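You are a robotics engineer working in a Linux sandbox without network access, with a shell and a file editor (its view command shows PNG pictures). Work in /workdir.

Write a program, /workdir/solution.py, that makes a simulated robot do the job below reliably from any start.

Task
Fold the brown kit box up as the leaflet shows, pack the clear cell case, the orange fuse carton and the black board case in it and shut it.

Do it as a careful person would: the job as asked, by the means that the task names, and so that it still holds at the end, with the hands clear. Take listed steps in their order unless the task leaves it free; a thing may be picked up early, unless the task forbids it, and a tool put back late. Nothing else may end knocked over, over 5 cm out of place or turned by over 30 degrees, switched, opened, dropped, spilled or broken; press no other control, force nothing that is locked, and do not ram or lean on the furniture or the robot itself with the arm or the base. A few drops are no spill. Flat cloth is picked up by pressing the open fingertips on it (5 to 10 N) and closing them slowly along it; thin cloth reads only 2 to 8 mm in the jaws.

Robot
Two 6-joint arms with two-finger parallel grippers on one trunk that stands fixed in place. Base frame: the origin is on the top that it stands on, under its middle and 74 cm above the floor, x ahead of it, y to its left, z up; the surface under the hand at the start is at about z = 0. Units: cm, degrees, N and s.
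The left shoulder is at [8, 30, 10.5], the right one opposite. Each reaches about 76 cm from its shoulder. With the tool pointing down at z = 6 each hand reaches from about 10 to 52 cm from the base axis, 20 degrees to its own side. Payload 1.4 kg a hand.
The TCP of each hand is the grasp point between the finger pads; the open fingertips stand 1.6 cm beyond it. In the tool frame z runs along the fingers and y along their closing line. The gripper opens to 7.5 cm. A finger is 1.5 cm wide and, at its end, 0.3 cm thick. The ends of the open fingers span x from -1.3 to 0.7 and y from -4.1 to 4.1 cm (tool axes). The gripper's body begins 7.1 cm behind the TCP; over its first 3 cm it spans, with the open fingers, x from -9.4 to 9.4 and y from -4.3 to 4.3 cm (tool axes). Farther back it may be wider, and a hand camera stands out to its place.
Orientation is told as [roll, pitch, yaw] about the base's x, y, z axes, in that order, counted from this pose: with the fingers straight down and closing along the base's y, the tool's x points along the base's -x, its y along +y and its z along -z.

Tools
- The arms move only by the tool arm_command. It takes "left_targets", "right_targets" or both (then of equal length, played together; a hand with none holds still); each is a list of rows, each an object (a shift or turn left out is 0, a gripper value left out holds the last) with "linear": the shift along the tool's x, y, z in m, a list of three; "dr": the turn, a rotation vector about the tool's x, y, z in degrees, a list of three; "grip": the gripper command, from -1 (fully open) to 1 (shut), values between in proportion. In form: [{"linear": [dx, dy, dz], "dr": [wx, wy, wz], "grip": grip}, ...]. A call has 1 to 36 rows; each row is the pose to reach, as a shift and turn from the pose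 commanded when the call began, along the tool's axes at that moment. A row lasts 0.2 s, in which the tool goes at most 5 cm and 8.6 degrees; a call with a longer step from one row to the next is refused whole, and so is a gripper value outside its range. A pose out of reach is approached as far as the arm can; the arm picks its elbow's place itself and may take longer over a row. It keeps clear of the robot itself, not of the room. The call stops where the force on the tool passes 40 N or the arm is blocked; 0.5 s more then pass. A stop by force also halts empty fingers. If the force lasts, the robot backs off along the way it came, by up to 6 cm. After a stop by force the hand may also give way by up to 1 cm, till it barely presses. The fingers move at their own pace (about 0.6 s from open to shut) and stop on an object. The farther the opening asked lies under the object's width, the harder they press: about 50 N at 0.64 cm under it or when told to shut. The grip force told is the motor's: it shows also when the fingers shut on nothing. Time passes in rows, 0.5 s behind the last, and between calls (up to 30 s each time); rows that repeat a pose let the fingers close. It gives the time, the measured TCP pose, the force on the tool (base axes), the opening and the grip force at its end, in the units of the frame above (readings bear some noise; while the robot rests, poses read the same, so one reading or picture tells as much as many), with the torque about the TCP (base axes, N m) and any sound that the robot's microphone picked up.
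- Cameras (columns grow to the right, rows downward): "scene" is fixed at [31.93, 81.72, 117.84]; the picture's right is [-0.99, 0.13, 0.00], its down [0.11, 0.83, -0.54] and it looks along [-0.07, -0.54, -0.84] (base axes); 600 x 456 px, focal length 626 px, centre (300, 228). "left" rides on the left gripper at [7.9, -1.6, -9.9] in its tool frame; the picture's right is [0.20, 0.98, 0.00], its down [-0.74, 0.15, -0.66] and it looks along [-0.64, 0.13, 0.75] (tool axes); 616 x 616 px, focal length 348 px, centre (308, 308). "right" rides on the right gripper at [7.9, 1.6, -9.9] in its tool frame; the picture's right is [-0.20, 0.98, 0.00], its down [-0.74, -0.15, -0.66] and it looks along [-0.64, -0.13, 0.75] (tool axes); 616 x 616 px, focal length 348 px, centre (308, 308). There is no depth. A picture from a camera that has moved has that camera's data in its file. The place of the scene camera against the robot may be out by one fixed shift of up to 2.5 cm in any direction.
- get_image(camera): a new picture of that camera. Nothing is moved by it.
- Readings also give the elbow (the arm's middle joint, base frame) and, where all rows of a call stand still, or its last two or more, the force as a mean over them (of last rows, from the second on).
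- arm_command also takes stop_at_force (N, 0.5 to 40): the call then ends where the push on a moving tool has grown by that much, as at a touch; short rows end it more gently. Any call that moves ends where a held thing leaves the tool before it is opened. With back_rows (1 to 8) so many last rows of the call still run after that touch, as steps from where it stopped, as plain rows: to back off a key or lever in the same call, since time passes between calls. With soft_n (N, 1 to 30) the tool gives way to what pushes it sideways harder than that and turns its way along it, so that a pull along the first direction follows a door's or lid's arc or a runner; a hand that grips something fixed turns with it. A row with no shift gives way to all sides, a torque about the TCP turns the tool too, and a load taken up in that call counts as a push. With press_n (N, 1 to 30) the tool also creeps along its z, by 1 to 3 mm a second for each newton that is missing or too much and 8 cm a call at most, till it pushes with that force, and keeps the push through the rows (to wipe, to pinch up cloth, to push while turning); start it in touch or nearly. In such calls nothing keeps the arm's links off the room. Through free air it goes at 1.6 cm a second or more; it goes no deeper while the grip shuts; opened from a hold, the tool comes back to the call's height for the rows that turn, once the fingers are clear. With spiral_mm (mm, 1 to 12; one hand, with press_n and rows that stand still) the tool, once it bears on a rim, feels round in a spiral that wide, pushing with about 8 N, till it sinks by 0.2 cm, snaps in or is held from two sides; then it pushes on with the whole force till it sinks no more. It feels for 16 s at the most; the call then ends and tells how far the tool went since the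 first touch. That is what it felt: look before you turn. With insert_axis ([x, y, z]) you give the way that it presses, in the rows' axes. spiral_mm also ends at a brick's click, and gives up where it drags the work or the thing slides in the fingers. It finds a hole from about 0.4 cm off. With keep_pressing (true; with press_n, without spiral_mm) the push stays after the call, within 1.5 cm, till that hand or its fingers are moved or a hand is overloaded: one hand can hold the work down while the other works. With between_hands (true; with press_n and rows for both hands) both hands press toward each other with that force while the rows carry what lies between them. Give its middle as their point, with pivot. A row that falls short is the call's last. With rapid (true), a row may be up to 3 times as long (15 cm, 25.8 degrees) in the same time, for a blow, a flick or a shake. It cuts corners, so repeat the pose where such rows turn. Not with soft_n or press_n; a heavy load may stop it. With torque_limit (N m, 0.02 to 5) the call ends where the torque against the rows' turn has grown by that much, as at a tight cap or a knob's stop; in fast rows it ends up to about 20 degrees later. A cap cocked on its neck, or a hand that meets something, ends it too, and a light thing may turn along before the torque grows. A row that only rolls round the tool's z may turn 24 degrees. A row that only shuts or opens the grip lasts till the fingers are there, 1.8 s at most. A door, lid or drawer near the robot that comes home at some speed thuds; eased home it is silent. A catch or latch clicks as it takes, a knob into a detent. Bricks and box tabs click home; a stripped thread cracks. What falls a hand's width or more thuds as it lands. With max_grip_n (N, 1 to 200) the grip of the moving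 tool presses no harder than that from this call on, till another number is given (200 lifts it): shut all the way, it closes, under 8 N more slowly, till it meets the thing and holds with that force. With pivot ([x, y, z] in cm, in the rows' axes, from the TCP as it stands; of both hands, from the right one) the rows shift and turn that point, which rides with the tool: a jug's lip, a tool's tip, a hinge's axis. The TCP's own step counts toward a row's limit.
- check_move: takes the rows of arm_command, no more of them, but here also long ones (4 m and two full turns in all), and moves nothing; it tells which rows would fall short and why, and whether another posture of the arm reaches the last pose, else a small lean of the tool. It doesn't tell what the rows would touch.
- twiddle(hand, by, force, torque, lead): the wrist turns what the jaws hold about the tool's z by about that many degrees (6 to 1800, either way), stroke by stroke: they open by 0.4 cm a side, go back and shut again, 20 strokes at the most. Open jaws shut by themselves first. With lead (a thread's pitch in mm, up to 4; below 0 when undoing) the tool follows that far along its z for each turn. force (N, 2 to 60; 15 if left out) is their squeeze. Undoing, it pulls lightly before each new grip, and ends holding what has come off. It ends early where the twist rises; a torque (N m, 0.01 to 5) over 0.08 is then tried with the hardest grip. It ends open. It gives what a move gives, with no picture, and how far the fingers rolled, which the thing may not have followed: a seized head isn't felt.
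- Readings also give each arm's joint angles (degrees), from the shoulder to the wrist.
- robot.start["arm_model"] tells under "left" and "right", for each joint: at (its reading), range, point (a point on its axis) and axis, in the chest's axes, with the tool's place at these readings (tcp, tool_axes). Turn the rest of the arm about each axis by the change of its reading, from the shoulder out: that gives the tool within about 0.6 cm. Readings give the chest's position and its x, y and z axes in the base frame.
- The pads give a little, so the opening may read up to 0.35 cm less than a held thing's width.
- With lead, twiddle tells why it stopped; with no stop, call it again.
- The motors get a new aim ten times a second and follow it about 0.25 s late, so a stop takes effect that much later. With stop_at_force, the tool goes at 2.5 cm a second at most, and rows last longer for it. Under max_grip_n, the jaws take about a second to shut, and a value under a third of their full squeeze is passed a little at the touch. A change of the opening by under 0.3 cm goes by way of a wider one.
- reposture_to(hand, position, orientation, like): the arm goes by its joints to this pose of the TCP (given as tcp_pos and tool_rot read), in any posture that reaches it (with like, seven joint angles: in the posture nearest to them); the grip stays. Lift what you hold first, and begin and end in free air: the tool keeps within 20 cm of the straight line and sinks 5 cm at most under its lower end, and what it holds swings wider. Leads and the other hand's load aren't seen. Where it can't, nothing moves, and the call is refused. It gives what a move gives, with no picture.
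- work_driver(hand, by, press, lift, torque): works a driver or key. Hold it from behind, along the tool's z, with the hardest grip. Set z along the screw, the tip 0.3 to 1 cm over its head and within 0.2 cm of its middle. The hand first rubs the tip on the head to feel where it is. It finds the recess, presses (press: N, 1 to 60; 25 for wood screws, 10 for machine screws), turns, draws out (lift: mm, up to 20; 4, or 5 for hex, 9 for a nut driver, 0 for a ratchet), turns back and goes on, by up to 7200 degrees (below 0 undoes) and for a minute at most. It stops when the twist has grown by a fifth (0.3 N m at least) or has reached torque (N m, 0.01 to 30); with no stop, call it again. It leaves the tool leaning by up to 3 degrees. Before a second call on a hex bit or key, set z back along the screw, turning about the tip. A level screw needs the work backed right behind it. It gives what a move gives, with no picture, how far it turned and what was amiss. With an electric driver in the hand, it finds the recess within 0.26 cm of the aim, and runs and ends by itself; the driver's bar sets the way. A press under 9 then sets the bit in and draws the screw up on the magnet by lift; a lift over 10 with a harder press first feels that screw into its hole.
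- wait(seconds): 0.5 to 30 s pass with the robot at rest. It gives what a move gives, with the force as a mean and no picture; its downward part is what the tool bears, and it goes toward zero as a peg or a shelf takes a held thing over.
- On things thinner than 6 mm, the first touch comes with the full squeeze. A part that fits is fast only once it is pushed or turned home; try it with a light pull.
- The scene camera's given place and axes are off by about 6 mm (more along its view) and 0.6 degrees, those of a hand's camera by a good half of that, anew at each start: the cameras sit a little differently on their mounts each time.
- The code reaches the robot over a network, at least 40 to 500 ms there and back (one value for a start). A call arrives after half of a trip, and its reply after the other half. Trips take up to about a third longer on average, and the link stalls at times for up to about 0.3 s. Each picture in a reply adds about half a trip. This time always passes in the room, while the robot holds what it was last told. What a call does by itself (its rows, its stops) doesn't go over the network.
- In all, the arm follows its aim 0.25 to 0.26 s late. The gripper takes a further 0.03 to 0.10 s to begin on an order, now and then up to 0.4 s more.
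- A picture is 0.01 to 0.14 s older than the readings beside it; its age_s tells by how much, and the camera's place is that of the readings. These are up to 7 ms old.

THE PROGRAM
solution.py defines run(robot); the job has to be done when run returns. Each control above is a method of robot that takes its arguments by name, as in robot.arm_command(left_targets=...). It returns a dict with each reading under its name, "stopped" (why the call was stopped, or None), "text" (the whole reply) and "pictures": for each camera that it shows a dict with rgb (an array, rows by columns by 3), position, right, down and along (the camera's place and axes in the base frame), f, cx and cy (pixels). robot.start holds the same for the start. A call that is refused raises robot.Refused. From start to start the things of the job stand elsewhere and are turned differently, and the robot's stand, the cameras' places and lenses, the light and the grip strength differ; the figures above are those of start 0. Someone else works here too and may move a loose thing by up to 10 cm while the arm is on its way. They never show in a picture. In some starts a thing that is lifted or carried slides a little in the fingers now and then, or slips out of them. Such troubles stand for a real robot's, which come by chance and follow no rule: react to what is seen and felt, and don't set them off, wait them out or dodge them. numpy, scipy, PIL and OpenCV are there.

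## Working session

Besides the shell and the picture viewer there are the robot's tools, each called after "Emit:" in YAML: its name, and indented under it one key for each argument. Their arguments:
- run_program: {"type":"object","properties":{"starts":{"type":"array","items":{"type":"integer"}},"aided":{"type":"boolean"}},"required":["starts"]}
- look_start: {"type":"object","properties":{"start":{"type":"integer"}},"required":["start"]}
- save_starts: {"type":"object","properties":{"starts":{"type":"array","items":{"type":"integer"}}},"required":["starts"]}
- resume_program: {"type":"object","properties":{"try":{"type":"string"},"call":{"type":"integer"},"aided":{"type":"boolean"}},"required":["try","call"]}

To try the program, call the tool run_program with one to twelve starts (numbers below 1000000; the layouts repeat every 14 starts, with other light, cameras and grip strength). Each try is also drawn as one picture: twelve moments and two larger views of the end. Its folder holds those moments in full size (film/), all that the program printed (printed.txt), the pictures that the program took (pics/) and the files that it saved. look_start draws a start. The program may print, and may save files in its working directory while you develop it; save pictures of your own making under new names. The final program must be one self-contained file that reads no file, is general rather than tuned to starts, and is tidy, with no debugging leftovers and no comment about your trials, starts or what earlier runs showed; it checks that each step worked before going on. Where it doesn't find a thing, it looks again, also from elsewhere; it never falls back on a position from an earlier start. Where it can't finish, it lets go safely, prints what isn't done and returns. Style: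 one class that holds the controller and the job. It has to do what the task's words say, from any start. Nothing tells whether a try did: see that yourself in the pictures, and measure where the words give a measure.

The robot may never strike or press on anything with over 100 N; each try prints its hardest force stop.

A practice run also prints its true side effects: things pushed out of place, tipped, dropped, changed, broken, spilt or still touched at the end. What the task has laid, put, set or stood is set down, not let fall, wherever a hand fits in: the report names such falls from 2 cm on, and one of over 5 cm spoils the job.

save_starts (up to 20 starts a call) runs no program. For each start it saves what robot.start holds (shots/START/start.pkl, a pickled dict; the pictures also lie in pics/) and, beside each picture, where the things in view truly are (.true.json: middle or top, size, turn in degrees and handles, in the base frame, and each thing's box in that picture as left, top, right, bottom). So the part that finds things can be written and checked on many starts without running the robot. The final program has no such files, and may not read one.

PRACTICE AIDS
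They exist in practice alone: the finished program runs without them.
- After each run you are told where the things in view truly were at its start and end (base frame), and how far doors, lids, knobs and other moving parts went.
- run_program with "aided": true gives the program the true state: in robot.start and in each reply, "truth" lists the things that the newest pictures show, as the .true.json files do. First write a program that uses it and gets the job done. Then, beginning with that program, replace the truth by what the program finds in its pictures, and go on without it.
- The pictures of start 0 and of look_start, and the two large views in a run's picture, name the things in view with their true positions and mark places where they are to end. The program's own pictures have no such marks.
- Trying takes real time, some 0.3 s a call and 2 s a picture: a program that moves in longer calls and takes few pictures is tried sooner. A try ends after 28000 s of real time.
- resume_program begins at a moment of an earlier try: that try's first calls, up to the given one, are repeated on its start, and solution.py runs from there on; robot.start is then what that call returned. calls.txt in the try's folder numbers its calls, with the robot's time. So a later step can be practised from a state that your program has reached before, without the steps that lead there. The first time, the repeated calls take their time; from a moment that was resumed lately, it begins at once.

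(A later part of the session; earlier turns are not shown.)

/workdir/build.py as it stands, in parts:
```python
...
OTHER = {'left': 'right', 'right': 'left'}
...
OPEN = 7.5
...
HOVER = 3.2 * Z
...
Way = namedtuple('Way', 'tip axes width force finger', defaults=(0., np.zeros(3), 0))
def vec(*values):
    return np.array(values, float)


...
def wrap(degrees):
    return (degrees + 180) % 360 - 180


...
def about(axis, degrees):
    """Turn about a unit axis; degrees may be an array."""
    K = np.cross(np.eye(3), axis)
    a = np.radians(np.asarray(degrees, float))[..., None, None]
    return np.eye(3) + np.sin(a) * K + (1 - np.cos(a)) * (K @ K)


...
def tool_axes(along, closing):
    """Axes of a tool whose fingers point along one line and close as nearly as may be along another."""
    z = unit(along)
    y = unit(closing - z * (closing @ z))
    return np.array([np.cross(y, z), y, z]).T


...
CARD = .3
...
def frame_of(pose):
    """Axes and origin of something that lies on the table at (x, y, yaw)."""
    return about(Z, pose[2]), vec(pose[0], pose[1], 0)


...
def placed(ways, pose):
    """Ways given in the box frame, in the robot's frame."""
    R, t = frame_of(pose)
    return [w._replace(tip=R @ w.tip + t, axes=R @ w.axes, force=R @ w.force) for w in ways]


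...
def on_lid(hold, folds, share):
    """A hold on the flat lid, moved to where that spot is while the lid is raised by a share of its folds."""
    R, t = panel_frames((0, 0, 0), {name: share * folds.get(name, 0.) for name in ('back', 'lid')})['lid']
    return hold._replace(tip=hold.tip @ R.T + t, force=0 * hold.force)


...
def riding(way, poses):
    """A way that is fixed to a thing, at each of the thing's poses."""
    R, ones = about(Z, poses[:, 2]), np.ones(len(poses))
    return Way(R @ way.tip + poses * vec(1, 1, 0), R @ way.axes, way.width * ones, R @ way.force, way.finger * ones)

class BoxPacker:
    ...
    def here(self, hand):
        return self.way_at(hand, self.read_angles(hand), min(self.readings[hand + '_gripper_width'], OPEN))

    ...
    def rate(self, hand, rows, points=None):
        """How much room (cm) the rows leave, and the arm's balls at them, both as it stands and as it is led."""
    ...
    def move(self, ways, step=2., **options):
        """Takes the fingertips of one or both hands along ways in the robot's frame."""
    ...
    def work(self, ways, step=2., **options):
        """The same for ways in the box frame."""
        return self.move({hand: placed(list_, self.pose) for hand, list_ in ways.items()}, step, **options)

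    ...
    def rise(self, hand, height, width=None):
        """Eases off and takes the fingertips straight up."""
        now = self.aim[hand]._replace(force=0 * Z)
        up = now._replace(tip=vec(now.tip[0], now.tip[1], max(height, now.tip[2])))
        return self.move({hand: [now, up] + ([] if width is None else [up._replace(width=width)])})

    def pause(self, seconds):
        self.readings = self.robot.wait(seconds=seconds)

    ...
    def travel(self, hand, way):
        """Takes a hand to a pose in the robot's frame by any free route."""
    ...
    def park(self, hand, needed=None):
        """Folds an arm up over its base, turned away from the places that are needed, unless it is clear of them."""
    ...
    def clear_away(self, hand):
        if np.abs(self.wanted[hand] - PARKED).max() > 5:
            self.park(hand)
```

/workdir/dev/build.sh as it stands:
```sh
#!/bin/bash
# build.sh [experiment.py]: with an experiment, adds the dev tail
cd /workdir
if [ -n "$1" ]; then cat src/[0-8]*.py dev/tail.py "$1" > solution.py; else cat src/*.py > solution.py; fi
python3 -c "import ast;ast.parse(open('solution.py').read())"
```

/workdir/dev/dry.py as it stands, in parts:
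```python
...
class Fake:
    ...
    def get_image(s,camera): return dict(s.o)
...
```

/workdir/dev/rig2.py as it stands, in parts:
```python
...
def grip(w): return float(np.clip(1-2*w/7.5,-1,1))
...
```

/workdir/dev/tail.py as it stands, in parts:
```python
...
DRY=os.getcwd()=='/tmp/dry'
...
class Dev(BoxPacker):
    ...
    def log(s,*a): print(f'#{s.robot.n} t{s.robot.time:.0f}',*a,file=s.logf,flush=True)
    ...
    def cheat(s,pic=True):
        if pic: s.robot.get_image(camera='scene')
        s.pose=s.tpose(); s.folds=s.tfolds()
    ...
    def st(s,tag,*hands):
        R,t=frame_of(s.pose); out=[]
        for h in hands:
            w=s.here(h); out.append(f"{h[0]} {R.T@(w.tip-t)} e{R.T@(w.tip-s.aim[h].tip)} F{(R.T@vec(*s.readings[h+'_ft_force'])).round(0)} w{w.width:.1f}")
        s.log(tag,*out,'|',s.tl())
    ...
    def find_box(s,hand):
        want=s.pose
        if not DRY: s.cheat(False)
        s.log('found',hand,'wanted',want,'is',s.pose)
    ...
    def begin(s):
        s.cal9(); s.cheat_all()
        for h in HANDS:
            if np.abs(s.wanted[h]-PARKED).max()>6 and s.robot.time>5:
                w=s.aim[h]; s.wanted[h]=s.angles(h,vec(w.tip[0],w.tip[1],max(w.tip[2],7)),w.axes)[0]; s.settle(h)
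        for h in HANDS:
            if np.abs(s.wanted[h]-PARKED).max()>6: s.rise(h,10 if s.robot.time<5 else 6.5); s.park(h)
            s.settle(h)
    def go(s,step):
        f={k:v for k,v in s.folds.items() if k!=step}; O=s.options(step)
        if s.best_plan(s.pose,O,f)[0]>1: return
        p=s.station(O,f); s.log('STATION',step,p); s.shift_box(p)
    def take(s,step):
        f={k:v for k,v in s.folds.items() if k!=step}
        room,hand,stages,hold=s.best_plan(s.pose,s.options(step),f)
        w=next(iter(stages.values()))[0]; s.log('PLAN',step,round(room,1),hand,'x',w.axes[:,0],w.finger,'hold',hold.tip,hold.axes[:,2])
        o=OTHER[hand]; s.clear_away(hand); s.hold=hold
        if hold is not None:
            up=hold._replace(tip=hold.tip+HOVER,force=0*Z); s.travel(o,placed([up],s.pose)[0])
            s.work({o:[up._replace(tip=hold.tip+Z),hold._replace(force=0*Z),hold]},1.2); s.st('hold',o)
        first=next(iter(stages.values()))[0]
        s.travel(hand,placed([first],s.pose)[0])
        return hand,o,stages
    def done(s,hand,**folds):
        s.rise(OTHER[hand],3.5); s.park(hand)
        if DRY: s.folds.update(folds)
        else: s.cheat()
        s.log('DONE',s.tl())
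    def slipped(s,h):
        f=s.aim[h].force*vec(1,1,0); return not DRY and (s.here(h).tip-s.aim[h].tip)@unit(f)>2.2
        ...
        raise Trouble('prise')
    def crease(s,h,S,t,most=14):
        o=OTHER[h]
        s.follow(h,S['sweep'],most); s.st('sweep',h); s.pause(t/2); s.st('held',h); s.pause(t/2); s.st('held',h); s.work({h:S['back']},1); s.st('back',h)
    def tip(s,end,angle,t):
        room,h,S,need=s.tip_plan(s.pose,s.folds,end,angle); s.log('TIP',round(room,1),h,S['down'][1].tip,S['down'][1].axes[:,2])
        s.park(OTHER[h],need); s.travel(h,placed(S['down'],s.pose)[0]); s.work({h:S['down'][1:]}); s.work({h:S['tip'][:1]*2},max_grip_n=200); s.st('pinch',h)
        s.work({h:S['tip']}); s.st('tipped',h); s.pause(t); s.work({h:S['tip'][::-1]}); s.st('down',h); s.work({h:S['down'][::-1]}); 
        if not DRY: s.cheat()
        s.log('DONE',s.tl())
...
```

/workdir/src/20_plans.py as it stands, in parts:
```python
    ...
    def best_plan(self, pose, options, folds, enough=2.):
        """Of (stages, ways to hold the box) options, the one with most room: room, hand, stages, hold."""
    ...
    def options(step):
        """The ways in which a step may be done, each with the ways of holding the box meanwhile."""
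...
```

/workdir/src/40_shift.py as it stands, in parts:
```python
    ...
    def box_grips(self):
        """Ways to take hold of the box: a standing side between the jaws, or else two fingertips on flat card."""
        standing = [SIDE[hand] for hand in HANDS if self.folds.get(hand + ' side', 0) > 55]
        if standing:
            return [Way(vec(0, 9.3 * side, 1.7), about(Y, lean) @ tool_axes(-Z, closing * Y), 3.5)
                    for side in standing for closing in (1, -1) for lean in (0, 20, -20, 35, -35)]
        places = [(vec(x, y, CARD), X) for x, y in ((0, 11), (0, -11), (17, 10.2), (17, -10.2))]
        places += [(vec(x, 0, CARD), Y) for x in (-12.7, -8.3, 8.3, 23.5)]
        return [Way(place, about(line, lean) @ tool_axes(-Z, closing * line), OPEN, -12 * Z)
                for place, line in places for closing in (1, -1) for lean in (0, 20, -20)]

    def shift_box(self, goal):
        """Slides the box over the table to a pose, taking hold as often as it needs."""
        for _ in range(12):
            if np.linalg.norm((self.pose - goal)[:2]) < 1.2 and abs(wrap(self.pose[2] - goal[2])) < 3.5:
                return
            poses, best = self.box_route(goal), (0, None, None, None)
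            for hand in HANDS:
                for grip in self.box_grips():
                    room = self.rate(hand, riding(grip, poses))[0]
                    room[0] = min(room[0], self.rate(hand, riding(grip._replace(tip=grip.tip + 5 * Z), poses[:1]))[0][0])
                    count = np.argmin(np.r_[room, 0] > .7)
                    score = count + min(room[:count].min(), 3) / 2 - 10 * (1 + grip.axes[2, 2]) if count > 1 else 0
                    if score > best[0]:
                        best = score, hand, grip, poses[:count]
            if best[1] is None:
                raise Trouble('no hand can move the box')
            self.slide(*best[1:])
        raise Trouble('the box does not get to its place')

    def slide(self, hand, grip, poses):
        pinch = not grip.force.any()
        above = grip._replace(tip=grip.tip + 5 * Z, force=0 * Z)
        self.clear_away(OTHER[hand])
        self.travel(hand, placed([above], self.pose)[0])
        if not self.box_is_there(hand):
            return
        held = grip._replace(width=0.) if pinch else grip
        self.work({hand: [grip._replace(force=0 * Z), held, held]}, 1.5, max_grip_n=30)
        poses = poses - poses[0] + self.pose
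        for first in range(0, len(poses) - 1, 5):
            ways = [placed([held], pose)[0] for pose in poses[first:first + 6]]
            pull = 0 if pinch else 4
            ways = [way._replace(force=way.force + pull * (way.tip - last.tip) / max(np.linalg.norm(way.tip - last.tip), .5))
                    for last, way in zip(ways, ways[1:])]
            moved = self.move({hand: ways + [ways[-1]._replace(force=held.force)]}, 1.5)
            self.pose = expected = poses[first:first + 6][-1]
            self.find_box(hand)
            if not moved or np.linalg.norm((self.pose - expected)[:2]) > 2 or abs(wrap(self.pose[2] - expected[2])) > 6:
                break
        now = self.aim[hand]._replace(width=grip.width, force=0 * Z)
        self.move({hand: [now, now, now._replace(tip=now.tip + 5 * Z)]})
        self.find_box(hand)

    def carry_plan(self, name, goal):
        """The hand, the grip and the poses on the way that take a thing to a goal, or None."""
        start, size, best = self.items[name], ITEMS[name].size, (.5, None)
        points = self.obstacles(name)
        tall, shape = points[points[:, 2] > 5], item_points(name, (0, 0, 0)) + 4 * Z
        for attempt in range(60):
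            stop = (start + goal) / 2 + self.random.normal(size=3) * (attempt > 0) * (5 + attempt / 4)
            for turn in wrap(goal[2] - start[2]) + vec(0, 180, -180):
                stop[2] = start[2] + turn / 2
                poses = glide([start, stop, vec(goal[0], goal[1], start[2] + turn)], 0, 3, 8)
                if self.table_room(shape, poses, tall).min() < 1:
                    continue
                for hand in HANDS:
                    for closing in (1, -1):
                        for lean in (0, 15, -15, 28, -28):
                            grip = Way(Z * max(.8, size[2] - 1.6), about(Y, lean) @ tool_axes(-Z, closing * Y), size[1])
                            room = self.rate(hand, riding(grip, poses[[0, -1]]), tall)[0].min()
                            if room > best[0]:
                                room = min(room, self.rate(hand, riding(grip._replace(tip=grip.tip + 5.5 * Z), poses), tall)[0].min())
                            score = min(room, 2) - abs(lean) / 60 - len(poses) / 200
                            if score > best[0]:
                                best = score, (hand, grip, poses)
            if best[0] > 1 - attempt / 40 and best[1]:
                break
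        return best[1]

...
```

```bash
cd /workdir; cut -c1-110 runs/028_start9/log.txt | grep -v found | head -14; wc -l runs/028_start9/calls.txt; python3 - <<'E'
p='/workdir/dev/tail.py'; s=open(p).read()
a=s.index("    def take(s,step):"); b=s.index("    def done(s,hand")
s=s[:a]+'''    def take(s,step,press=True):
        f={k:v for k,v in s.folds.items() if k!=step}
        room,hand,stages,hold=s.best_plan(s.pose,s.options(step),f)
        w=next(iter(stages.values()))[0]; s.log('PLAN',step,round(room,1),hand,w.tip,w.finger,'hold',hold.tip,hold.axes[:,2])
        o=OTHER[hand]; s.clear_away(hand); s.hold=hold
        if press:
            up=hold._replace(tip=hold.tip+HOVER,force=0*Z); s.travel(o,placed([up],s.pose)[0])
            s.work({o:[up._replace(tip=hold.tip+Z),hold._replace(force=0*Z),hold]},1.2); s.st('hold',o)
            s.travel(hand,placed([w],s.pose)[0])
        return hand,o,stages
    def see(s,tag,*h):
        if not DRY: s.robot.get_image(camera='scene')
        s.st(tag,*h)
    def lid(s):
        s.go('lid'); h,o,S=s.take('lid')
        s.work({h:S['down']},1.5); s.work({h:S['bite']},.5); s.st('bite',h)
        for w in S['lift']: s.work({h:[w]},.4); s.st('lift',h)
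        s.see('top',h); s.pause(2); s.work({h:S['let go']+S['under']},1.5); s.see('under',h)
        s.work({h:S['raise']},1.); s.see('raised',h); s.pause(4); s.work({h:S['back']},1.5); s.done(h,back=20)
    def panel(s,step,t):
        s.go(step); h,o,S=s.take(step,False); hold=s.hold; side='side' in step
        first=hold._replace(tip=hold.tip*Y+vec(14,0,.3)) if side else hold
        up=on_lid(first,s.folds,1); up=up._replace(tip=up.tip+2*Z); s.travel(o,placed([up],s.pose)[0])
        raised=(s.folds.get('back',0)+.7*s.folds.get('lid',0)); share=0 if side else min(1,(7 if step=='flap' else 11)/max(raised,1))
        down=[on_lid(first,s.folds,k) for k in np.linspace(1,share,4)]
        s.work({o:down+([down[-1]._replace(force=-7*Z)] if side else [])},1.); s.see('lid down',o)
        s.travel(h,placed(S['beside'],s.pose)[0]); s.work({h:S['beside'][1:]+S['under']},1.); s.st('under',h)
        if side: s.work({o:down[::-1]+[up,hold._replace(tip=vec(*hold.tip[:2],up.tip[2]),force=0*Z),hold._replace(tip=hold.tip+1.5*Z,force=0*Z)]},1.5); s.st('over',o)
        s.work({o:[hold._replace(force=-6*Z),hold],h:S['wedge'][:1]*2},.5); s.see('pressed',h,o)
        s.work({h:S['wedge'][1:]},.4); s.st('wedge',h); s.pause(3.5); s.work({h:S['let go']+S['near']},1.); s.see('near',h)
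        s.crease(h,S,t,18); s.done(h,**{step:92})
'''+s[b:]
a=s.index("    def slipped"); b=s.index("    def crease(s")
s=s[:a]+s[b:]
s=s.replace("s.rise(OTHER[hand],3.5); s.park(hand)","s.rise(OTHER[hand],6.5); s.park(hand)").replace("f)[0]>1: return","f)[0]>.7: return")
open(p,'w').write(s)
E
cat > exp/e13.py <<'E'
@guarded
def run(robot):
    g=Dev(robot); g.begin()
    if DRY: g.pose=vec(24,12,165); g.items={}
    g.lid(); g.panel('left side',7); g.panel('right side',7)
E
dev/build.sh exp/e13.py; export OMP_NUM_THREADS=1; python3 dev/dry.py 9; grep -E "PLAN|STATION|TROUBLE" /tmp/dry/log.txt | cut -c1-150
```

```text
#26 t83 slide right [ 0.  11.   0.3] [ 0.  0. -1.] 29
#31 t102 slide right [ 0.  11.   0.3] [ 0.  0. -1.] 22
#35 t110 slide right [8.3 0.  0.3] [ 0.  0. -1.] 25
#39 t122 slide right [8.3 0.  0.3] [ 0.  0. -1.] 23
#43 t131 slide left [8.3 0.  0.3] [ 0.  0. -1.] 19
#48 t147 slide left [8.3 0.  0.3] [ 0.  0. -1.] 16
#52 t156 slide left [8.3 0.  0.3] [ 0.  0. -1.] 11
#56 t165 slide left [ 0.  11.   0.3] [ 0.  0. -1.] 11
#61 t180 slide left [ 0.  11.   0.3] [ 0.  0. -1.] 4
#65 t189 slide left [ 0.  11.   0.3] [ 0.  0. -1.] 2
#69 t196 slide left [ 0.  11.   0.3] [ 0.  0. -1.] 2
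#73 t204 PLAN left side 1.9 right (array([ 1. , -5.5,  0.3]), array([ 0.3, -0. , -1. ])) 1
#75 t212 hold l [ 0.7 -5.3 -0.1] e[-0.3  0.2 -0.4] F[-1.  0. 27.] w0.0 | LBE=1 LW=1 box[ 23.7  12.3 168. ]
#78 t222 bite r [ 3.7 10.5  0.3] e[ 0.7 -0.3 -0. ] F[ 2. 24.  4.] w4.7 | LBE=1 LW=1 box[ 23.7  12.3 168. ]
104 runs/028_start9/calls.txt
#7 t8 STATION lid [ 28.  15. 105.]
#13 t22 PLAN lid 2.0 left [24.5 -3.   3.4] 1 hold [-3.  -3.   0.3] [-0.  -0.2 -1. ]
#31 t65 STATION left side [24.  3. 45.]
#38 t82 PLAN left side 1.2 left [-3.  12.4  5.6] -1 hold [-3.  -2.3  0.3] [ 0.5  0.3 -0.8]
#68 t146 STATION right side [22.  6. 30.]
#73 t160 PLAN right side 0.8 right [ -3.  -12.4   5.6] -1 hold [-3.   4.8  0.3] [-0.1 -0.2 -1. ]
```

```bash
cd /workdir; python3 - <<'E'
p='/workdir/src/40_shift.py'; s=open(p).read()
s=s.replace('''        places = [(vec(x, y, CARD), X) for x, y in ((0, 11), (0, -11), (17, 10.2), (17, -10.2))]
        places += [(vec(x, 0, CARD), Y) for x in (-12.7, -8.3, 8.3, 23.5)]
''','''        places = [(vec(x, y, CARD), X) for x, y in ((0, 11), (0, 0), (0, -11), (17, 10.2), (17, -10.2))]
        places += [(vec(x, 0, CARD), Y) for x in (-12.7, -8.3, 0, 8.3, 23.5)]
        if self.folds.get('back', 0) + self.folds.get('lid', 0) > 4:
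            places = [(place, line) for place, line in places if place[0] < 6]
''')
open(p,'w').write(s)
E
dev/build.sh exp/e13.py; export OMP_NUM_THREADS=1; python3 dev/dry.py 9; grep -E "TROUBLE" /tmp/dry/log.txt | cut -c1-150; sed -n '70,74p' runs/028_start9/calls.txt
```

```text
70 197.5 s arm_command
71 200.0 s arm_command
72 201.5 s arm_command
73 203.8 s arm_command
74 208.1 s arm_command
```

Emit:
resume_program:
  try: "028_start9"
  call: 72
  aided: true

```text
start 9: the program ran to its end; ended at 320 s after 54 calls; force stops 0; side effects: none; picture: runs/059_start9/film.png
truly, at the start (base frame, cm): brown kit box middle [20.9, -14.1, 0.2], turned 139.0 degrees; clear cell case middle [0.9, -11.5, 1.2], turned 148.0 degrees; brown kit box inside top [20.8, -14.3, 0.3], turned 139.0 degrees; orange fuse carton middle [20.2, 21.5, 1.4], turned -114.0 degrees; black board case middle [10.8, -47.2, 1.1], turned 38.0 degrees; parts bin middle [53.5, 35.0, 6.3], turned -90.0 degrees; brown kit box left side middle [29.2, -21.5, 0.2], turned to 0.0 degrees (shut 90.0, open 0.0); brown kit box left front ear middle [34.8, -15.1, 0.2], turned to 0.0 degrees (shut 90.0, open 0.0); brown kit box left back ear middle [23.7, -27.7, 0.2], turned to 0.0 degrees (shut 90.0, open 0.0); leaflet middle [54.7, -15.6, 13.3], turned -85.0 degrees; brown kit box left lid wing middle [17.6, -33.2, 0.2], turned to 0.0 degrees (shut 90.0, open 0.0); brown kit box front wall middle [26.4, -7.8, 0.2], turned to -0.0 degrees (shut 90.0, open 0.0); brown kit box back wall middle [15.3, -20.4, 0.2], turned to -0.0 degrees (shut 90.0, open 0.0); brown kit box wall top middle [27.9, -6.1, 0.2], turned to -0.0 degrees (shut 90.0, open 0.0); brown kit box inner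 wall middle [29.4, -4.4, 0.2], turned to 0.0 degrees (shut 90.0, open 0.0); brown kit box lid middle [10.2, -26.3, 0.2], turned to -0.0 degrees (shut 90.0, open 0.0)
truly, at the end (base frame, cm): brown kit box middle [24.9, 9.7, 0.2], turned 62.0 degrees; clear cell case middle [21.6, -48.1, 1.2], turned 30.0 degrees; brown kit box inside top [24.8, 9.7, 0.3], turned 62.0 degrees; orange fuse carton middle [31.6, -42.1, 1.4], turned -180.0 degrees; brown kit box back wall middle [17.5, 13.6, 0.2], turned to -0.0 degrees (shut 90.0, open 0.0); brown kit box front wall middle [32.3, 5.7, 0.2], turned to 0.1 degrees (shut 90.0, open 0.0); brown kit box wall top middle [34.3, 4.6, 0.2], turned to 0.0 degrees (shut 90.0, open 0.0); brown kit box left side middle [19.6, -0.1, 0.2], turned to 0.0 degrees (shut 90.0, open 0.0); brown kit box inner wall middle [36.3, 3.6, 0.2], turned to 0.0 degrees (shut 90.0, open 0.0); brown kit box left back ear middle [12.4, 3.8, 0.2], turned to 0.6 degrees (shut 90.0, open 0.0); brown kit box left front ear middle [27.1, -4.1, 0.2], turned to 0.4 degrees (shut 90.0, open 0.0); brown kit box lid middle [10.6, 17.3, 0.2], turned to 0.0 degrees (shut 90.0, open 0.0); brown kit box left lid wing middle [5.6, 8.5, 0.2], turned to 0.6 degrees (shut 90.0, open 0.0); brown kit box lid flap middle [4.1, 20.8, 0.2], turned to 0.0 degrees (shut 90.0, open 0.0); parts bin middle [53.5, 35.0, 6.3], turned -90.0 degrees; leaflet middle [54.9, -15.6, 13.3], turned -86.0 degrees
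truly, parts that move: brown kit box left side turns from 90 (shut) to 0 (open) degrees: 0 at the start, -0.1 to 0.5 on the way, 0 at the end; brown kit box left front ear turns from 90 (shut) to 0 (open) degrees: 0 at the start, 0 to 0.5 on the way, 0.4 at the end; brown kit box left back ear turns from 90 (shut) to 0 (open) degrees: 0 at the start, 0 to 0.7 on the way, 0.6 at the end; brown kit box left lid wing turns from 90 (shut) to 0 (open) degrees: 0 at the start, 0 to 0.7 on the way, 0.6 at the end; brown kit box front wall turns from 90 (shut) to 0 (open) degrees: -0 at the start, -0 to 0.1 on the way, 0.1 at the end; brown kit box back wall turns from 90 (shut) to 0 (open) degrees: -0 at the start, -0 to 0.2 on the way, -0 at the end; brown kit box wall top turns from 90 (shut) to 0 (open) degrees: -0 at the start, -0 to -0 on the way, 0 at the end; brown kit box inner wall turns from 90 (shut) to 0 (open) degrees: 0 at the start, 0 to 0 on the way, 0 at the end
TROUBLE the box does not get to its place
```

```bash
cd /workdir; d=$(ls -d runs/* | tail -1); cut -c1-190 $d/log.txt | grep -v found
```

```text
#6 t212 STATION lid [24. 12. 90.]
#6 t212 slide left [  0.  -11.    0.3] [ 0.  0. -1.] 17
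#10 t224 slide left [0.  0.  0.3] [ 0.  0. -1.] 14
#14 t233 slide left [0.  0.  0.3] [ 0.  0. -1.] 14
#18 t241 slide left [0.  0.  0.3] [ 0.  0. -1.] 14
#22 t250 slide left [0.  0.  0.3] [ 0.  0. -1.] 14
#26 t259 slide left [0.  0.  0.3] [ 0.  0. -1.] 14
#30 t268 slide left [0.  0.  0.3] [ 0.  0. -1.] 14
#34 t276 slide left [0.  0.  0.3] [ 0.  0. -1.] 14
#38 t285 slide left [0.  0.  0.3] [ 0.  0. -1.] 14
#42 t294 slide left [0.  0.  0.3] [ 0.  0. -1.] 14
#46 t302 slide left [0.  0.  0.3] [ 0.  0. -1.] 14
#50 t311 slide left [0.  0.  0.3] [ 0.  0. -1.] 14
TROUBLE the box does not get to its place
```

```bash
cd /workdir; grep found runs/059_start9/log.txt | head -6 | cut -c1-120; echo; grep -E "found|slide" runs/028_start9/log.txt | head -34 | cut -c1-120
```

```text
#9 t222 found left wanted [ 24.5  11.5 143.6] is [ 25.6  11.  153. ]
#10 t224 found left wanted [ 25.6  11.  153. ] is [ 25.6  11.  153. ]
#13 t230 found left wanted [ 25.4  10.8 128.8] is [ 25.6  11.  153. ]
#14 t233 found left wanted [ 25.6  11.  153. ] is [ 25.6  10.9 153. ]
#17 t239 found left wanted [ 25.4  10.7 128.8] is [ 25.6  10.9 153. ]
#18 t241 found left wanted [ 25.6  10.9 153. ] is [ 25.5  10.8 153. ]

#26 t83 slide right [ 0.  11.   0.3] [ 0.  0. -1.] 29
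#30 t99 found right wanted [  23.2   -7.4 -135.9] is [  22.6   -9.7 -129. ]
#31 t102 found right wanted [  22.6   -9.7 -129. ] is [  22.6   -9.7 -129. ]
#31 t102 slide right [ 0.  11.   0.3] [ 0.  0. -1.] 22
#34 t108 found right wanted [  26.4   -3.9 -135.3] is [  25.6   -5.7 -128. ]
#35 t110 found right wanted [  25.6   -5.7 -128. ] is [  25.6   -5.7 -128. ]
#35 t110 slide right [8.3 0.  0.3] [ 0.  0. -1.] 25
#38 t120 found right wanted [  27.6    1.2 -127.9] is [  27.    -1.1 -128. ]
#39 t122 found right wanted [  27.    -1.1 -128. ] is [  27.    -1.1 -128. ]
#39 t122 slide right [8.3 0.  0.3] [ 0.  0. -1.] 23
#42 t129 found right wanted [  28.5    5.4 -134.6] is [  27.7    3.3 -132. ]
#43 t131 found right wanted [  27.7    3.3 -132. ] is [  27.7    3.4 -132. ]
#43 t131 slide left [8.3 0.  0.3] [ 0.  0. -1.] 19
#47 t144 found left wanted [  28.6    9.3 -147.3] is [  27.9    8.1 -140. ]
#48 t147 found left wanted [  27.9    8.1 -140. ] is [  27.9    8.1 -140. ]
#48 t147 slide left [8.3 0.  0.3] [ 0.  0. -1.] 16
#51 t154 found left wanted [  30.2   14.3 -153.8] is [  29.5   13.2 -146. ]
#52 t156 found left wanted [  29.5   13.2 -146. ] is [  29.5   13.2 -147. ]
#52 t156 slide left [8.3 0.  0.3] [ 0.  0. -1.] 11
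#55 t163 found left wanted [  28.7   14.6 -170.7] is [  28.7   15.5 -153. ]
#56 t165 found left wanted [  28.7   15.5 -153. ] is [  28.7   15.5 -153. ]
#56 t165 slide left [ 0.  11.   0.3] [ 0.  0. -1.] 11
#59 t175 found left wanted [  26.2   18.  -172.6] is [  26.5   17.5 -168. ]
#60 t178 found left wanted [  24.   12. -195.] is [ 23.9  13.  175. ]
#61 t180 found left wanted [ 23.9  13.  175. ] is [ 23.9  13.  175. ]
#61 t180 slide left [ 0.  11.   0.3] [ 0.  0. -1.] 4
#64 t186 found left wanted [ 24.  12. 165.] is [ 23.7  12.4 169. ]
#65 t189 found left wanted [ 23.7  12.4 169. ] is [ 23.7  12.3 169. ]
#65 t189 slide left [ 0.  11.   0.3] [ 0.  0. -1.] 2
#68 t194 found left wanted [ 24.  12. 165.] is [ 23.7  12.3 169. ]
#69 t196 found left wanted [ 23.7  12.3 169. ] is [ 23.7  12.3 169. ]
#69 t196 slide left [ 0.  11.   0.3] [ 0.  0. -1.] 2
#72 t202 found left wanted [ 24.  12. 165.] is [ 23.8  12.3 168. ]
#73 t204 found left wanted [ 23.8  12.3 168. ] is [ 23.7  12.3 168. ]
```

```bash
cd /workdir; python3 - <<'E'
p='/workdir/src/40_shift.py'; s=open(p).read()
s=s.replace("((0, 11), (0, 0), (0, -11), (17, 10.2), (17, -10.2))","((0, 11), (0, -11), (17, 10.2), (17, -10.2))").replace("(-12.7, -8.3, 0, 8.3, 23.5)","(-12.7, -8.3, 8.3, 23.5)").replace("OPEN, -12 * Z)","OPEN, -9 * Z)")
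s=s.replace("score = count + min(room[:count].min(), 3) / 2 - 10 * (1 + grip.axes[2, 2]) if count > 1 else 0",
 "sure = 1 if grip.tip[1] else .5\n                    score = sure * count + min(room[:count].min(), 3) / 2 - 10 * (1 + grip.axes[2, 2]) if count > 1 else 0")
a=s.index("        poses = poses - poses[0] + self.pose"); b=s.index("    def carry_plan")
s=s[:a]+'''        poses, lead = poses - poses[0] + self.pose, np.zeros(3)
        for part in [poses[k:k + 4] for k in range(1, len(poses), 4)] + [poses[-1:]] * (0 if pinch else 2):
            if not self.move({hand: [placed([held], pose + lead)[0] for pose in part]}, 1.5):
                break
            self.pose = pose_held(self.here(hand), grip)
            lead = np.clip(lead + .8 * wrap(part[-1] - self.pose), -vec(4, 4, 12), vec(4, 4, 12))
        self.work({hand: [held, grip._replace(force=0 * Z), grip._replace(force=0 * Z), above]})
        self.find_box(hand)

'''+s[b:]
open(p,'w').write(s)
p='/workdir/src/05_box.py'; s=open(p).read()
s+='''

def pose_held(hand, grip):
    """The pose of a thing, from the pose of the hand and of its grip on the thing."""
    R = hand.axes @ grip.axes.T
    yaw = np.degrees(np.arctan2(R[1, 0] - R[0, 1], R[0, 0] + R[1, 1]))
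    return vec(*(hand.tip - about(Z, yaw) @ grip.tip)[:2], yaw)
'''
open(p,'w').write(s)
E
dev/build.sh exp/e13.py; export OMP_NUM_THREADS=1; python3 dev/dry.py 9; grep -E "TROUBLE|PLAN" /tmp/dry/log.txt | cut -c1-150
```

```text
#16 t22 PLAN lid 2.0 left [24.5 -3.   3.4] 1 hold [-3.  -3.   0.3] [-0.  -0.2 -1. ]
#43 t77 PLAN left side 1.2 left [-3.  12.4  5.6] -1 hold [-3.  -2.3  0.3] [ 0.5  0.3 -0.8]
#79 t155 PLAN right side 0.8 right [ -3.  -12.4   5.6] -1 hold [-3.   4.8  0.3] [-0.1 -0.2 -1. ]
```

Emit:
resume_program:
  try: "028_start9"
  call: 72
  aided: true

```text
start 9: the program ran to its end; ended at 361 s after 92 calls; force stops 0; side effects: none; picture: runs/060_start9/film.png
truly, at the start (base frame, cm): brown kit box middle [20.9, -14.1, 0.2], turned 139.0 degrees; clear cell case middle [0.9, -11.5, 1.2], turned 148.0 degrees; brown kit box inside top [20.8, -14.3, 0.3], turned 139.0 degrees; orange fuse carton middle [20.2, 21.5, 1.4], turned -114.0 degrees; black board case middle [10.8, -47.2, 1.1], turned 38.0 degrees; parts bin middle [53.5, 35.0, 6.3], turned -90.0 degrees; brown kit box left side middle [29.2, -21.5, 0.2], turned to 0.0 degrees (shut 90.0, open 0.0); brown kit box left front ear middle [34.8, -15.1, 0.2], turned to 0.0 degrees (shut 90.0, open 0.0); brown kit box left back ear middle [23.7, -27.7, 0.2], turned to 0.0 degrees (shut 90.0, open 0.0); leaflet middle [54.7, -15.6, 13.3], turned -85.0 degrees; brown kit box left lid wing middle [17.6, -33.2, 0.2], turned to 0.0 degrees (shut 90.0, open 0.0); brown kit box front wall middle [26.4, -7.8, 0.2], turned to -0.0 degrees (shut 90.0, open 0.0); brown kit box back wall middle [15.3, -20.4, 0.2], turned to -0.0 degrees (shut 90.0, open 0.0); brown kit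 box wall top middle [27.9, -6.1, 0.2], turned to -0.0 degrees (shut 90.0, open 0.0); brown kit box inner wall middle [29.4, -4.4, 0.2], turned to 0.0 degrees (shut 90.0, open 0.0); brown kit box lid middle [10.2, -26.3, 0.2], turned to -0.0 degrees (shut 90.0, open 0.0)
truly, at the end (base frame, cm): brown kit box middle [24.6, 4.3, 0.2], turned 38.0 degrees; clear cell case middle [21.6, -48.1, 1.2], turned 30.0 degrees; brown kit box inside top [24.5, 4.5, 0.3], turned 38.0 degrees; orange fuse carton middle [31.6, -42.1, 1.4], turned -180.0 degrees; brown kit box right side middle [33.3, 11.2, 0.2], turned to -0.0 degrees (shut 90.0, open 0.0); brown kit box right front ear middle [38.6, 4.5, 0.2], turned to 0.2 degrees (shut 90.0, open 0.0); brown kit box front wall middle [29.8, -2.3, 0.2], turned to 0.0 degrees (shut 90.0, open 0.0); brown kit box back wall middle [19.4, 10.9, 0.2], turned to 0.0 degrees (shut 90.0, open 0.0); brown kit box wall top middle [31.2, -4.1, 0.2], turned to 0.0 degrees (shut 90.0, open 0.0); brown kit box right lid wing middle [22.4, 23.6, 0.2], turned to 0.3 degrees (shut 90.0, open 0.0); brown kit box inner wall middle [32.6, -5.8, 0.2], turned to 0.0 degrees (shut 90.0, open 0.0); brown kit box lid middle [14.6, 17.1, 0.2], turned to -0.0 degrees (shut 90.0, open 0.0); brown kit box left side middle [15.8, -2.5, 0.2], turned to 0.0 degrees (shut 90.0, open 0.0); brown kit box left front ear middle [21.1, -9.2, 0.2], turned to 0.4 degrees (shut 90.0, open 0.0); brown kit box left back ear middle [10.8, 4.0, 0.2], turned to 0.6 degrees (shut 90.0, open 0.0); brown kit box lid flap middle [10.0, 23.0, 0.2], turned to 0.0 degrees (shut 90.0, open 0.0)
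truly, parts that move: brown kit box left side turns from 90 (shut) to 0 (open) degrees: 0 at the start, 0 to 0 on the way, 0 at the end; brown kit box left front ear turns from 90 (shut) to 0 (open) degrees: 0 at the start, 0 to 0.5 on the way, 0.4 at the end; brown kit box left back ear turns from 90 (shut) to 0 (open) degrees: 0 at the start, 0 to 0.7 on the way, 0.6 at the end; brown kit box left lid wing turns from 90 (shut) to 0 (open) degrees: 0 at the start, 0 to 0.6 on the way, 0.6 at the end; brown kit box front wall turns from 90 (shut) to 0 (open) degrees: -0 at the start, -0 to 0.1 on the way, 0 at the end; brown kit box back wall turns from 90 (shut) to 0 (open) degrees: -0 at the start, -0 to -0 on the way, 0 at the end; brown kit box wall top turns from 90 (shut) to 0 (open) degrees: -0 at the start, -0 to -0 on the way, 0 at the end; brown kit box inner wall turns from 90 (shut) to 0 (open) degrees: 0 at the start, 0 to 0 on the way, 0 at the end
TROUBLE the box does not get to its place
```

```bash
cd /workdir; d=$(ls -d runs/* | tail -1); cut -c1-190 $d/log.txt
```

```text
#6 t212 STATION lid [24. 12. 90.]
#6 t212 slide left [  0.  -11.    0.3] [ 0.  0. -1.] 17
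#15 t230 found left wanted [25.2 11.3 90.1] is [ 25.1   4.6 129. ]
#15 t230 slide left [  0.  -11.    0.3] [ 0.  0. -1.] 9
#22 t242 found left wanted [24.5 11.8 89.9] is [ 24.7   4.4 128. ]
#22 t242 slide left [  0.  -11.    0.3] [ 0.  0. -1.] 9
#29 t254 found left wanted [24.6 11.8 90.1] is [ 24.7   4.4 128. ]
#29 t254 slide left [  0.  -11.    0.3] [ 0.  0. -1.] 9
#36 t266 found left wanted [24.4 11.9 90.1] is [ 24.7   4.4 128. ]
#36 t266 slide left [  0.  -11.    0.3] [ 0.  0. -1.] 9
#43 t277 found left wanted [24.5 11.8 90.2] is [ 24.7   4.4 128. ]
#43 t277 slide left [  0.  -11.    0.3] [ 0.  0. -1.] 9
#50 t289 found left wanted [24.6 11.8 90.2] is [ 24.7   4.4 128. ]
#50 t289 slide left [  0.  -11.    0.3] [ 0.  0. -1.] 9
#57 t301 found left wanted [24.6 11.9 90.1] is [ 24.7   4.4 128. ]
#57 t301 slide left [  0.  -11.    0.3] [ 0.  0. -1.] 9
#64 t313 found left wanted [24.6 11.9 89.9] is [ 24.7   4.4 128. ]
#64 t313 slide left [  0.  -11.    0.3] [ 0.  0. -1.] 9
#71 t325 found left wanted [24.6 11.8 90.1] is [ 24.7   4.4 128. ]
#71 t325 slide left [  0.  -11.    0.3] [ 0.  0. -1.] 9
#78 t337 found left wanted [24.6 11.9 90.1] is [ 24.7   4.4 128. ]
#78 t337 slide left [  0.  -11.    0.3] [ 0.  0. -1.] 9
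#85 t349 found left wanted [24.5 11.9 90.2] is [ 24.6   4.3 128. ]
#85 t349 slide left [  0.  -11.    0.3] [ 0.  0. -1.] 9
#92 t361 found left wanted [24.5 11.8 90.2] is [ 24.6   4.3 128. ]
TROUBLE the box does not get to its place
```

```bash
cd /workdir; ls runs/060_start9/film; cat dev/mont.py
```

```text
00_200s.png
01_202s.png
02_217s.png
03_230s.png
04_244s.png
05_258s.png
06_289s.png
07_306s.png
08_323s.png
09_342s.png
10_361s.png
11_361s.png
import sys,pickle,numpy as np
from PIL import Image
def load(f):
    if f.endswith('.pkl'):
        P=pickle.load(open(f,'rb')); im=Image.fromarray(P['rgb'])
    else: im=Image.open(f).convert('RGB')
    if im.size[0]==im.size[1]: im=im.rotate(180)
    return im
if __name__=='__main__':
    out=sys.argv[1]; cols=int(sys.argv[2]); sc=float(sys.argv[3]); ims=[load(f) for f in sys.argv[4:]]
    ims=[i.resize((int(i.size[0]*sc),int(i.size[1]*sc)),Image.LANCZOS) for i in ims]
    w=max(i.size[0] for i in ims); h=max(i.size[1] for i in ims)
    W=Image.new('RGB',(w*cols,h*((len(ims)+cols-1)//cols)))
    for k,i in enumerate(ims): W.paste(i,(w*(k%cols),h*(k//cols)))
    W.save(out)
```

View /workdir/runs/060_start9/film.png

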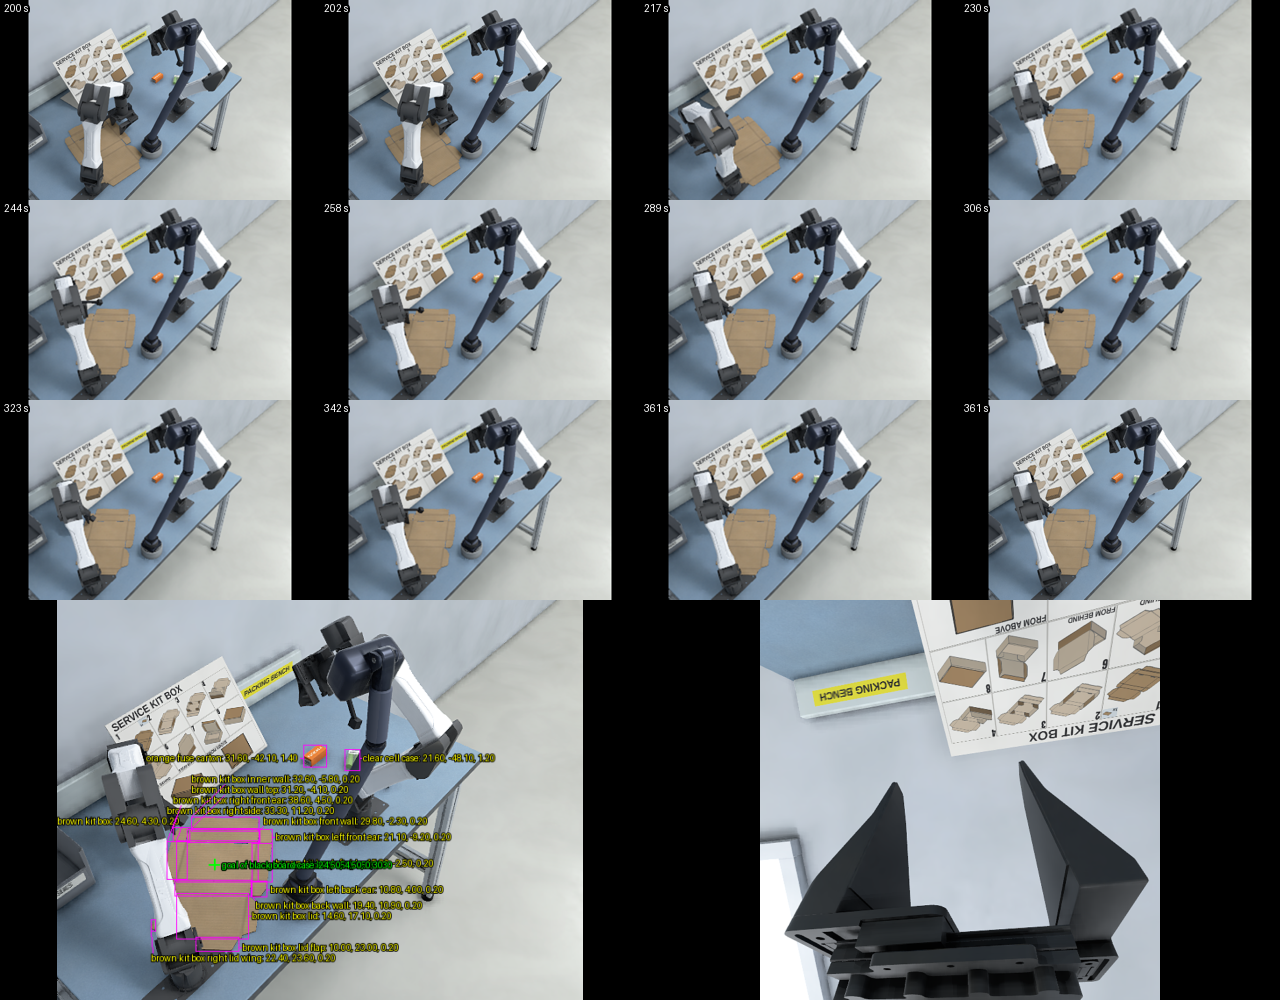

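```bash
cd /workdir; cat > exp/e14.py <<'E'
@guarded
def run(robot):
    g=Dev(robot); g.begin()
    if DRY: g.pose=vec(23.7,12.3,168); g.items={}
    def test(tag,h,place,line,n,d,turn,w=OPEN,lean=0):
        best=None
        c=g.pose+0; G=None
        for closing in (1,-1):
            gr=Way(place,about(line,lean)@tool_axes(-Z,closing*line),w,-n*Z)
            R,t=frame_of(c); p=R@place+t; e=vec(*(p+vec(*d,0)-about(Z,c[2]+turn)@place)[:2],c[2]+turn)
            poses=np.linspace(c,e,5); r=g.rate(h,riding(gr,poses))[0].min()
            if best is None or r>best[0]: best=r,gr,poses
        r,gr,poses=best
        if r<0: g.log(tag,'no room',r); return
        g.travel(h,placed([gr._replace(tip=gr.tip+4*Z,force=0*Z)],c)[0]); g.work({h:[gr._replace(force=0*Z),gr,gr]},1.5); g.st(tag+' down',h)
        g.move({h:[placed([gr],p)[0] for p in poses[1:]]},1.); F=vec(*g.readings[h+'_ft_force']); held=pose_held(g.here(h),gr); g.pose=held
        g.work({h:[gr,gr._replace(force=0*Z),gr._replace(tip=gr.tip+4*Z,force=0*Z)]})
        if not DRY: g.cheat()
        g.log('   asked',wrap(poses[-1]-c),'hand',wrap(held-c),'box',wrap(g.pose-c),'F',F,'now',g.pose)
    P=vec(0,-11,CARD)
    test('away','left',P,X,9,(4,-4),0)
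    test('turn+','left',P,X,9,(0,0),15)
    test('turn-','left',P,X,9,(0,0),-15)
    test('along','left',P,X,9,(-5,0),0)
    test('across','left',P,X,9,(0,-5),0)
    test('shut','left',P,X,9,(5,0),0,0.)
    test('shut','left',P,X,5,(-3,3),0,0.)
    test('turn16','left',P,X,16,(0,0),-15)
    test('base','left',P,X,9,(-2,8),0)
E
dev/build.sh exp/e14.py; export OMP_NUM_THREADS=1; python3 dev/dry.py 9; grep -E "TROUBLE|no room" /tmp/dry/log.txt | cut -c1-150
```

```text
#39 t62 base no room -1.2370155390184783
```

Emit:
resume_program:
  try: "028_start9"
  call: 72
  aided: true

```text
start 9: the program ran to its end; ended at 293 s after 52 calls; force stops 0; side effects: none; picture: runs/061_start9/film.png
truly, at the start (base frame, cm): brown kit box middle [20.9, -14.1, 0.2], turned 139.0 degrees; clear cell case middle [0.9, -11.5, 1.2], turned 148.0 degrees; brown kit box inside top [20.8, -14.3, 0.3], turned 139.0 degrees; orange fuse carton middle [20.2, 21.5, 1.4], turned -114.0 degrees; black board case middle [10.8, -47.2, 1.1], turned 38.0 degrees; parts bin middle [53.5, 35.0, 6.3], turned -90.0 degrees; brown kit box left side middle [29.2, -21.5, 0.2], turned to 0.0 degrees (shut 90.0, open 0.0); brown kit box left front ear middle [34.8, -15.1, 0.2], turned to 0.0 degrees (shut 90.0, open 0.0); brown kit box left back ear middle [23.7, -27.7, 0.2], turned to 0.0 degrees (shut 90.0, open 0.0); leaflet middle [54.7, -15.6, 13.3], turned -85.0 degrees; brown kit box left lid wing middle [17.6, -33.2, 0.2], turned to 0.0 degrees (shut 90.0, open 0.0); brown kit box front wall middle [26.4, -7.8, 0.2], turned to -0.0 degrees (shut 90.0, open 0.0); brown kit box back wall middle [15.3, -20.4, 0.2], turned to -0.0 degrees (shut 90.0, open 0.0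); brown kit box wall top middle [27.9, -6.1, 0.2], turned to -0.0 degrees (shut 90.0, open 0.0); brown kit box inner wall middle [29.4, -4.4, 0.2], turned to 0.0 degrees (shut 90.0, open 0.0); brown kit box lid middle [10.2, -26.3, 0.2], turned to -0.0 degrees (shut 90.0, open 0.0)
truly, at the end (base frame, cm): brown kit box middle [20.2, 17.6, 0.2], turned 84.0 degrees; clear cell case middle [21.6, -48.1, 1.2], turned 30.0 degrees; orange fuse carton middle [31.6, -42.1, 1.4], turned -180.0 degrees; brown kit box right side middle [21.3, 28.7, 0.2], turned to -0.0 degrees (shut 90.0, open 0.0); brown kit box back wall middle [11.9, 18.5, 0.2], turned to 0.0 degrees (shut 90.0, open 0.0); brown kit box front wall middle [28.5, 16.8, 0.2], turned to 0.0 degrees (shut 90.0, open 0.0); brown kit box right lid wing middle [4.9, 29.4, 0.2], turned to 0.4 degrees (shut 90.0, open 0.0); brown kit box wall top middle [30.8, 16.5, 0.2], turned to 0.0 degrees (shut 90.0, open 0.0); brown kit box inner wall middle [33.0, 16.3, 0.2], turned to 0.0 degrees (shut 90.0, open 0.0); brown kit box lid middle [4.1, 19.3, 0.2], turned to 0.0 degrees (shut 90.0, open 0.0); brown kit box left side middle [19.1, 6.6, 0.2], turned to 0.0 degrees (shut 90.0, open 0.0); brown kit box left back ear middle [10.8, 7.5, 0.2], turned to 0.6 degrees (shut 90.0, open 0.0); brown kit box left front ear middle [27.5, 5.7, 0.2], turned to 0.4 degrees (shut 90.0, open 0.0); brown kit box lid flap middle [-3.3, 20.1, 0.2], turned to 0.0 degrees (shut 90.0, open 0.0); brown kit box left lid wing middle [2.8, 9.2, 0.2], turned to 0.6 degrees (shut 90.0, open 0.0); parts bin middle [53.5, 35.0, 6.3], turned -90.0 degrees
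truly, parts that move: brown kit box left side turns from 90 (shut) to 0 (open) degrees: 0 at the start, 0 to 0 on the way, 0 at the end; brown kit box left front ear turns from 90 (shut) to 0 (open) degrees: 0 at the start, 0 to 0.5 on the way, 0.4 at the end; brown kit box left back ear turns from 90 (shut) to 0 (open) degrees: 0 at the start, 0 to 0.7 on the way, 0.6 at the end; brown kit box left lid wing turns from 90 (shut) to 0 (open) degrees: 0 at the start, 0 to 0.6 on the way, 0.6 at the end; brown kit box front wall turns from 90 (shut) to 0 (open) degrees: -0 at the start, -0 to 0.1 on the way, 0 at the end; brown kit box back wall turns from 90 (shut) to 0 (open) degrees: -0 at the start, -0 to 0.1 on the way, 0 at the end; brown kit box wall top turns from 90 (shut) to 0 (open) degrees: -0 at the start, -0 to -0 on the way, 0 at the end; brown kit box inner wall turns from 90 (shut) to 0 (open) degrees: 0 at the start, 0 to 0 on the way, 0 at the end
```

```bash
cd /workdir; d=$(ls -d runs/* | tail -1); cut -c1-190 $d/log.txt | sed 's/ box\[.*//'
```

```text
#8 t219 away down l [  0.3 -10.8   0.1] e[ 0.3  0.2 -0.2] F[ 2.  0. 10.] w7.5 | 
#11 t223    asked [ 4. -4.  0.] hand [ 0.8 -1.1  2.4] box [ 0.4 -0.4  0. ] F [-6.2  7.4 14.8] now [ 24.2  11.9 168. ]
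#13 t226 turn+ down l [  0.2 -11.    0.1] e[ 0.2  0.  -0.2] F[ 1.  1. 10.] w7.5 | 
#16 t230    asked [ 2.9 -0.2 15. ] hand [ 2.7 -1.  14.3] box [0.1 0.1 0. ] F [-6.  -0.1  7.7] now [ 24.3  12.  168. ]
#18 t234 turn- down l [  0.2 -11.    0.1] e[ 0.2  0.  -0.2] F[ 3.  1. 10.] w7.5 | 
#21 t237    asked [ -2.7   1.  -15. ] hand [ -2.6   1.4 -14. ] box [-0.2 -0.2 -1. ] F [-0.7  0.9  5.4] now [ 24.1  11.8 167. ]
#23 t241 along down l [  0.2 -10.9   0.1] e[ 0.2  0.1 -0.2] F[-2.  1. 12.] w7.5 | 
#26 t245    asked [-5.  0.  0.] hand [-4.2 -0.3 -0.8] box [-3.1 -0.1  3. ] F [ 7.4 -0.2  6.9] now [ 21.   11.7 170. ]
#28 t248 across down l [  0.2 -10.9   0.1] e[ 0.2  0.1 -0.2] F[ 1. -0. 11.] w7.5 | 
#31 t252    asked [ 0. -5.  0.] hand [-0.  -3.4  1.3] box [-0.6 -2.2 -4. ] F [-0.4  6.4  6.1] now [ 20.4   9.5 166. ]
#33 t256 shut down l [  0.  -10.8   0.1] e[ 0.   0.2 -0.2] F[-0. -1. 11.] w0.0 | 
#36 t261    asked [5. 0. 0.] hand [1.7 0.4 1.5] box [1.2 0.4 1. ] F [-7.9 -0.3 10.6] now [ 21.6   9.9 167. ]
#38 t264 shut down l [  0.3 -10.8   0.1] e[ 0.3  0.2 -0.2] F[-0.  0.  6.] w0.0 | 
#41 t268    asked [-3.  3.  0.] hand [-2.6  2.3 -0.5] box [-0.8  1.7  3. ] F [ 2.8 -4.   1.3] now [ 20.8  11.6 170. ]
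#44 t280 turn16 down l [  0.4 -11.1   0.1] e[ 0.4 -0.1 -0.2] F[ 1.  0. 17.] w7.4 | 
#47 t284    asked [ -2.7   0.9 -15. ] hand [ -2.7   1.7 -14.6] box [0. 0. 0.] F [-4.7  5.2 15.9] now [ 20.8  11.6 170. ]
#49 t287 base down l [  0.3 -11.    0.2] e[ 0.3  0.  -0.1] F[-0. -3. 11.] w7.4 | 
#52 t292    asked [-2.  8.  0.] hand [-2.   7.6  0.3] box [-0.6  6.   4. ] F [ 2.7 -4.   4.9] now [ 20.2  17.6 174. ]
```

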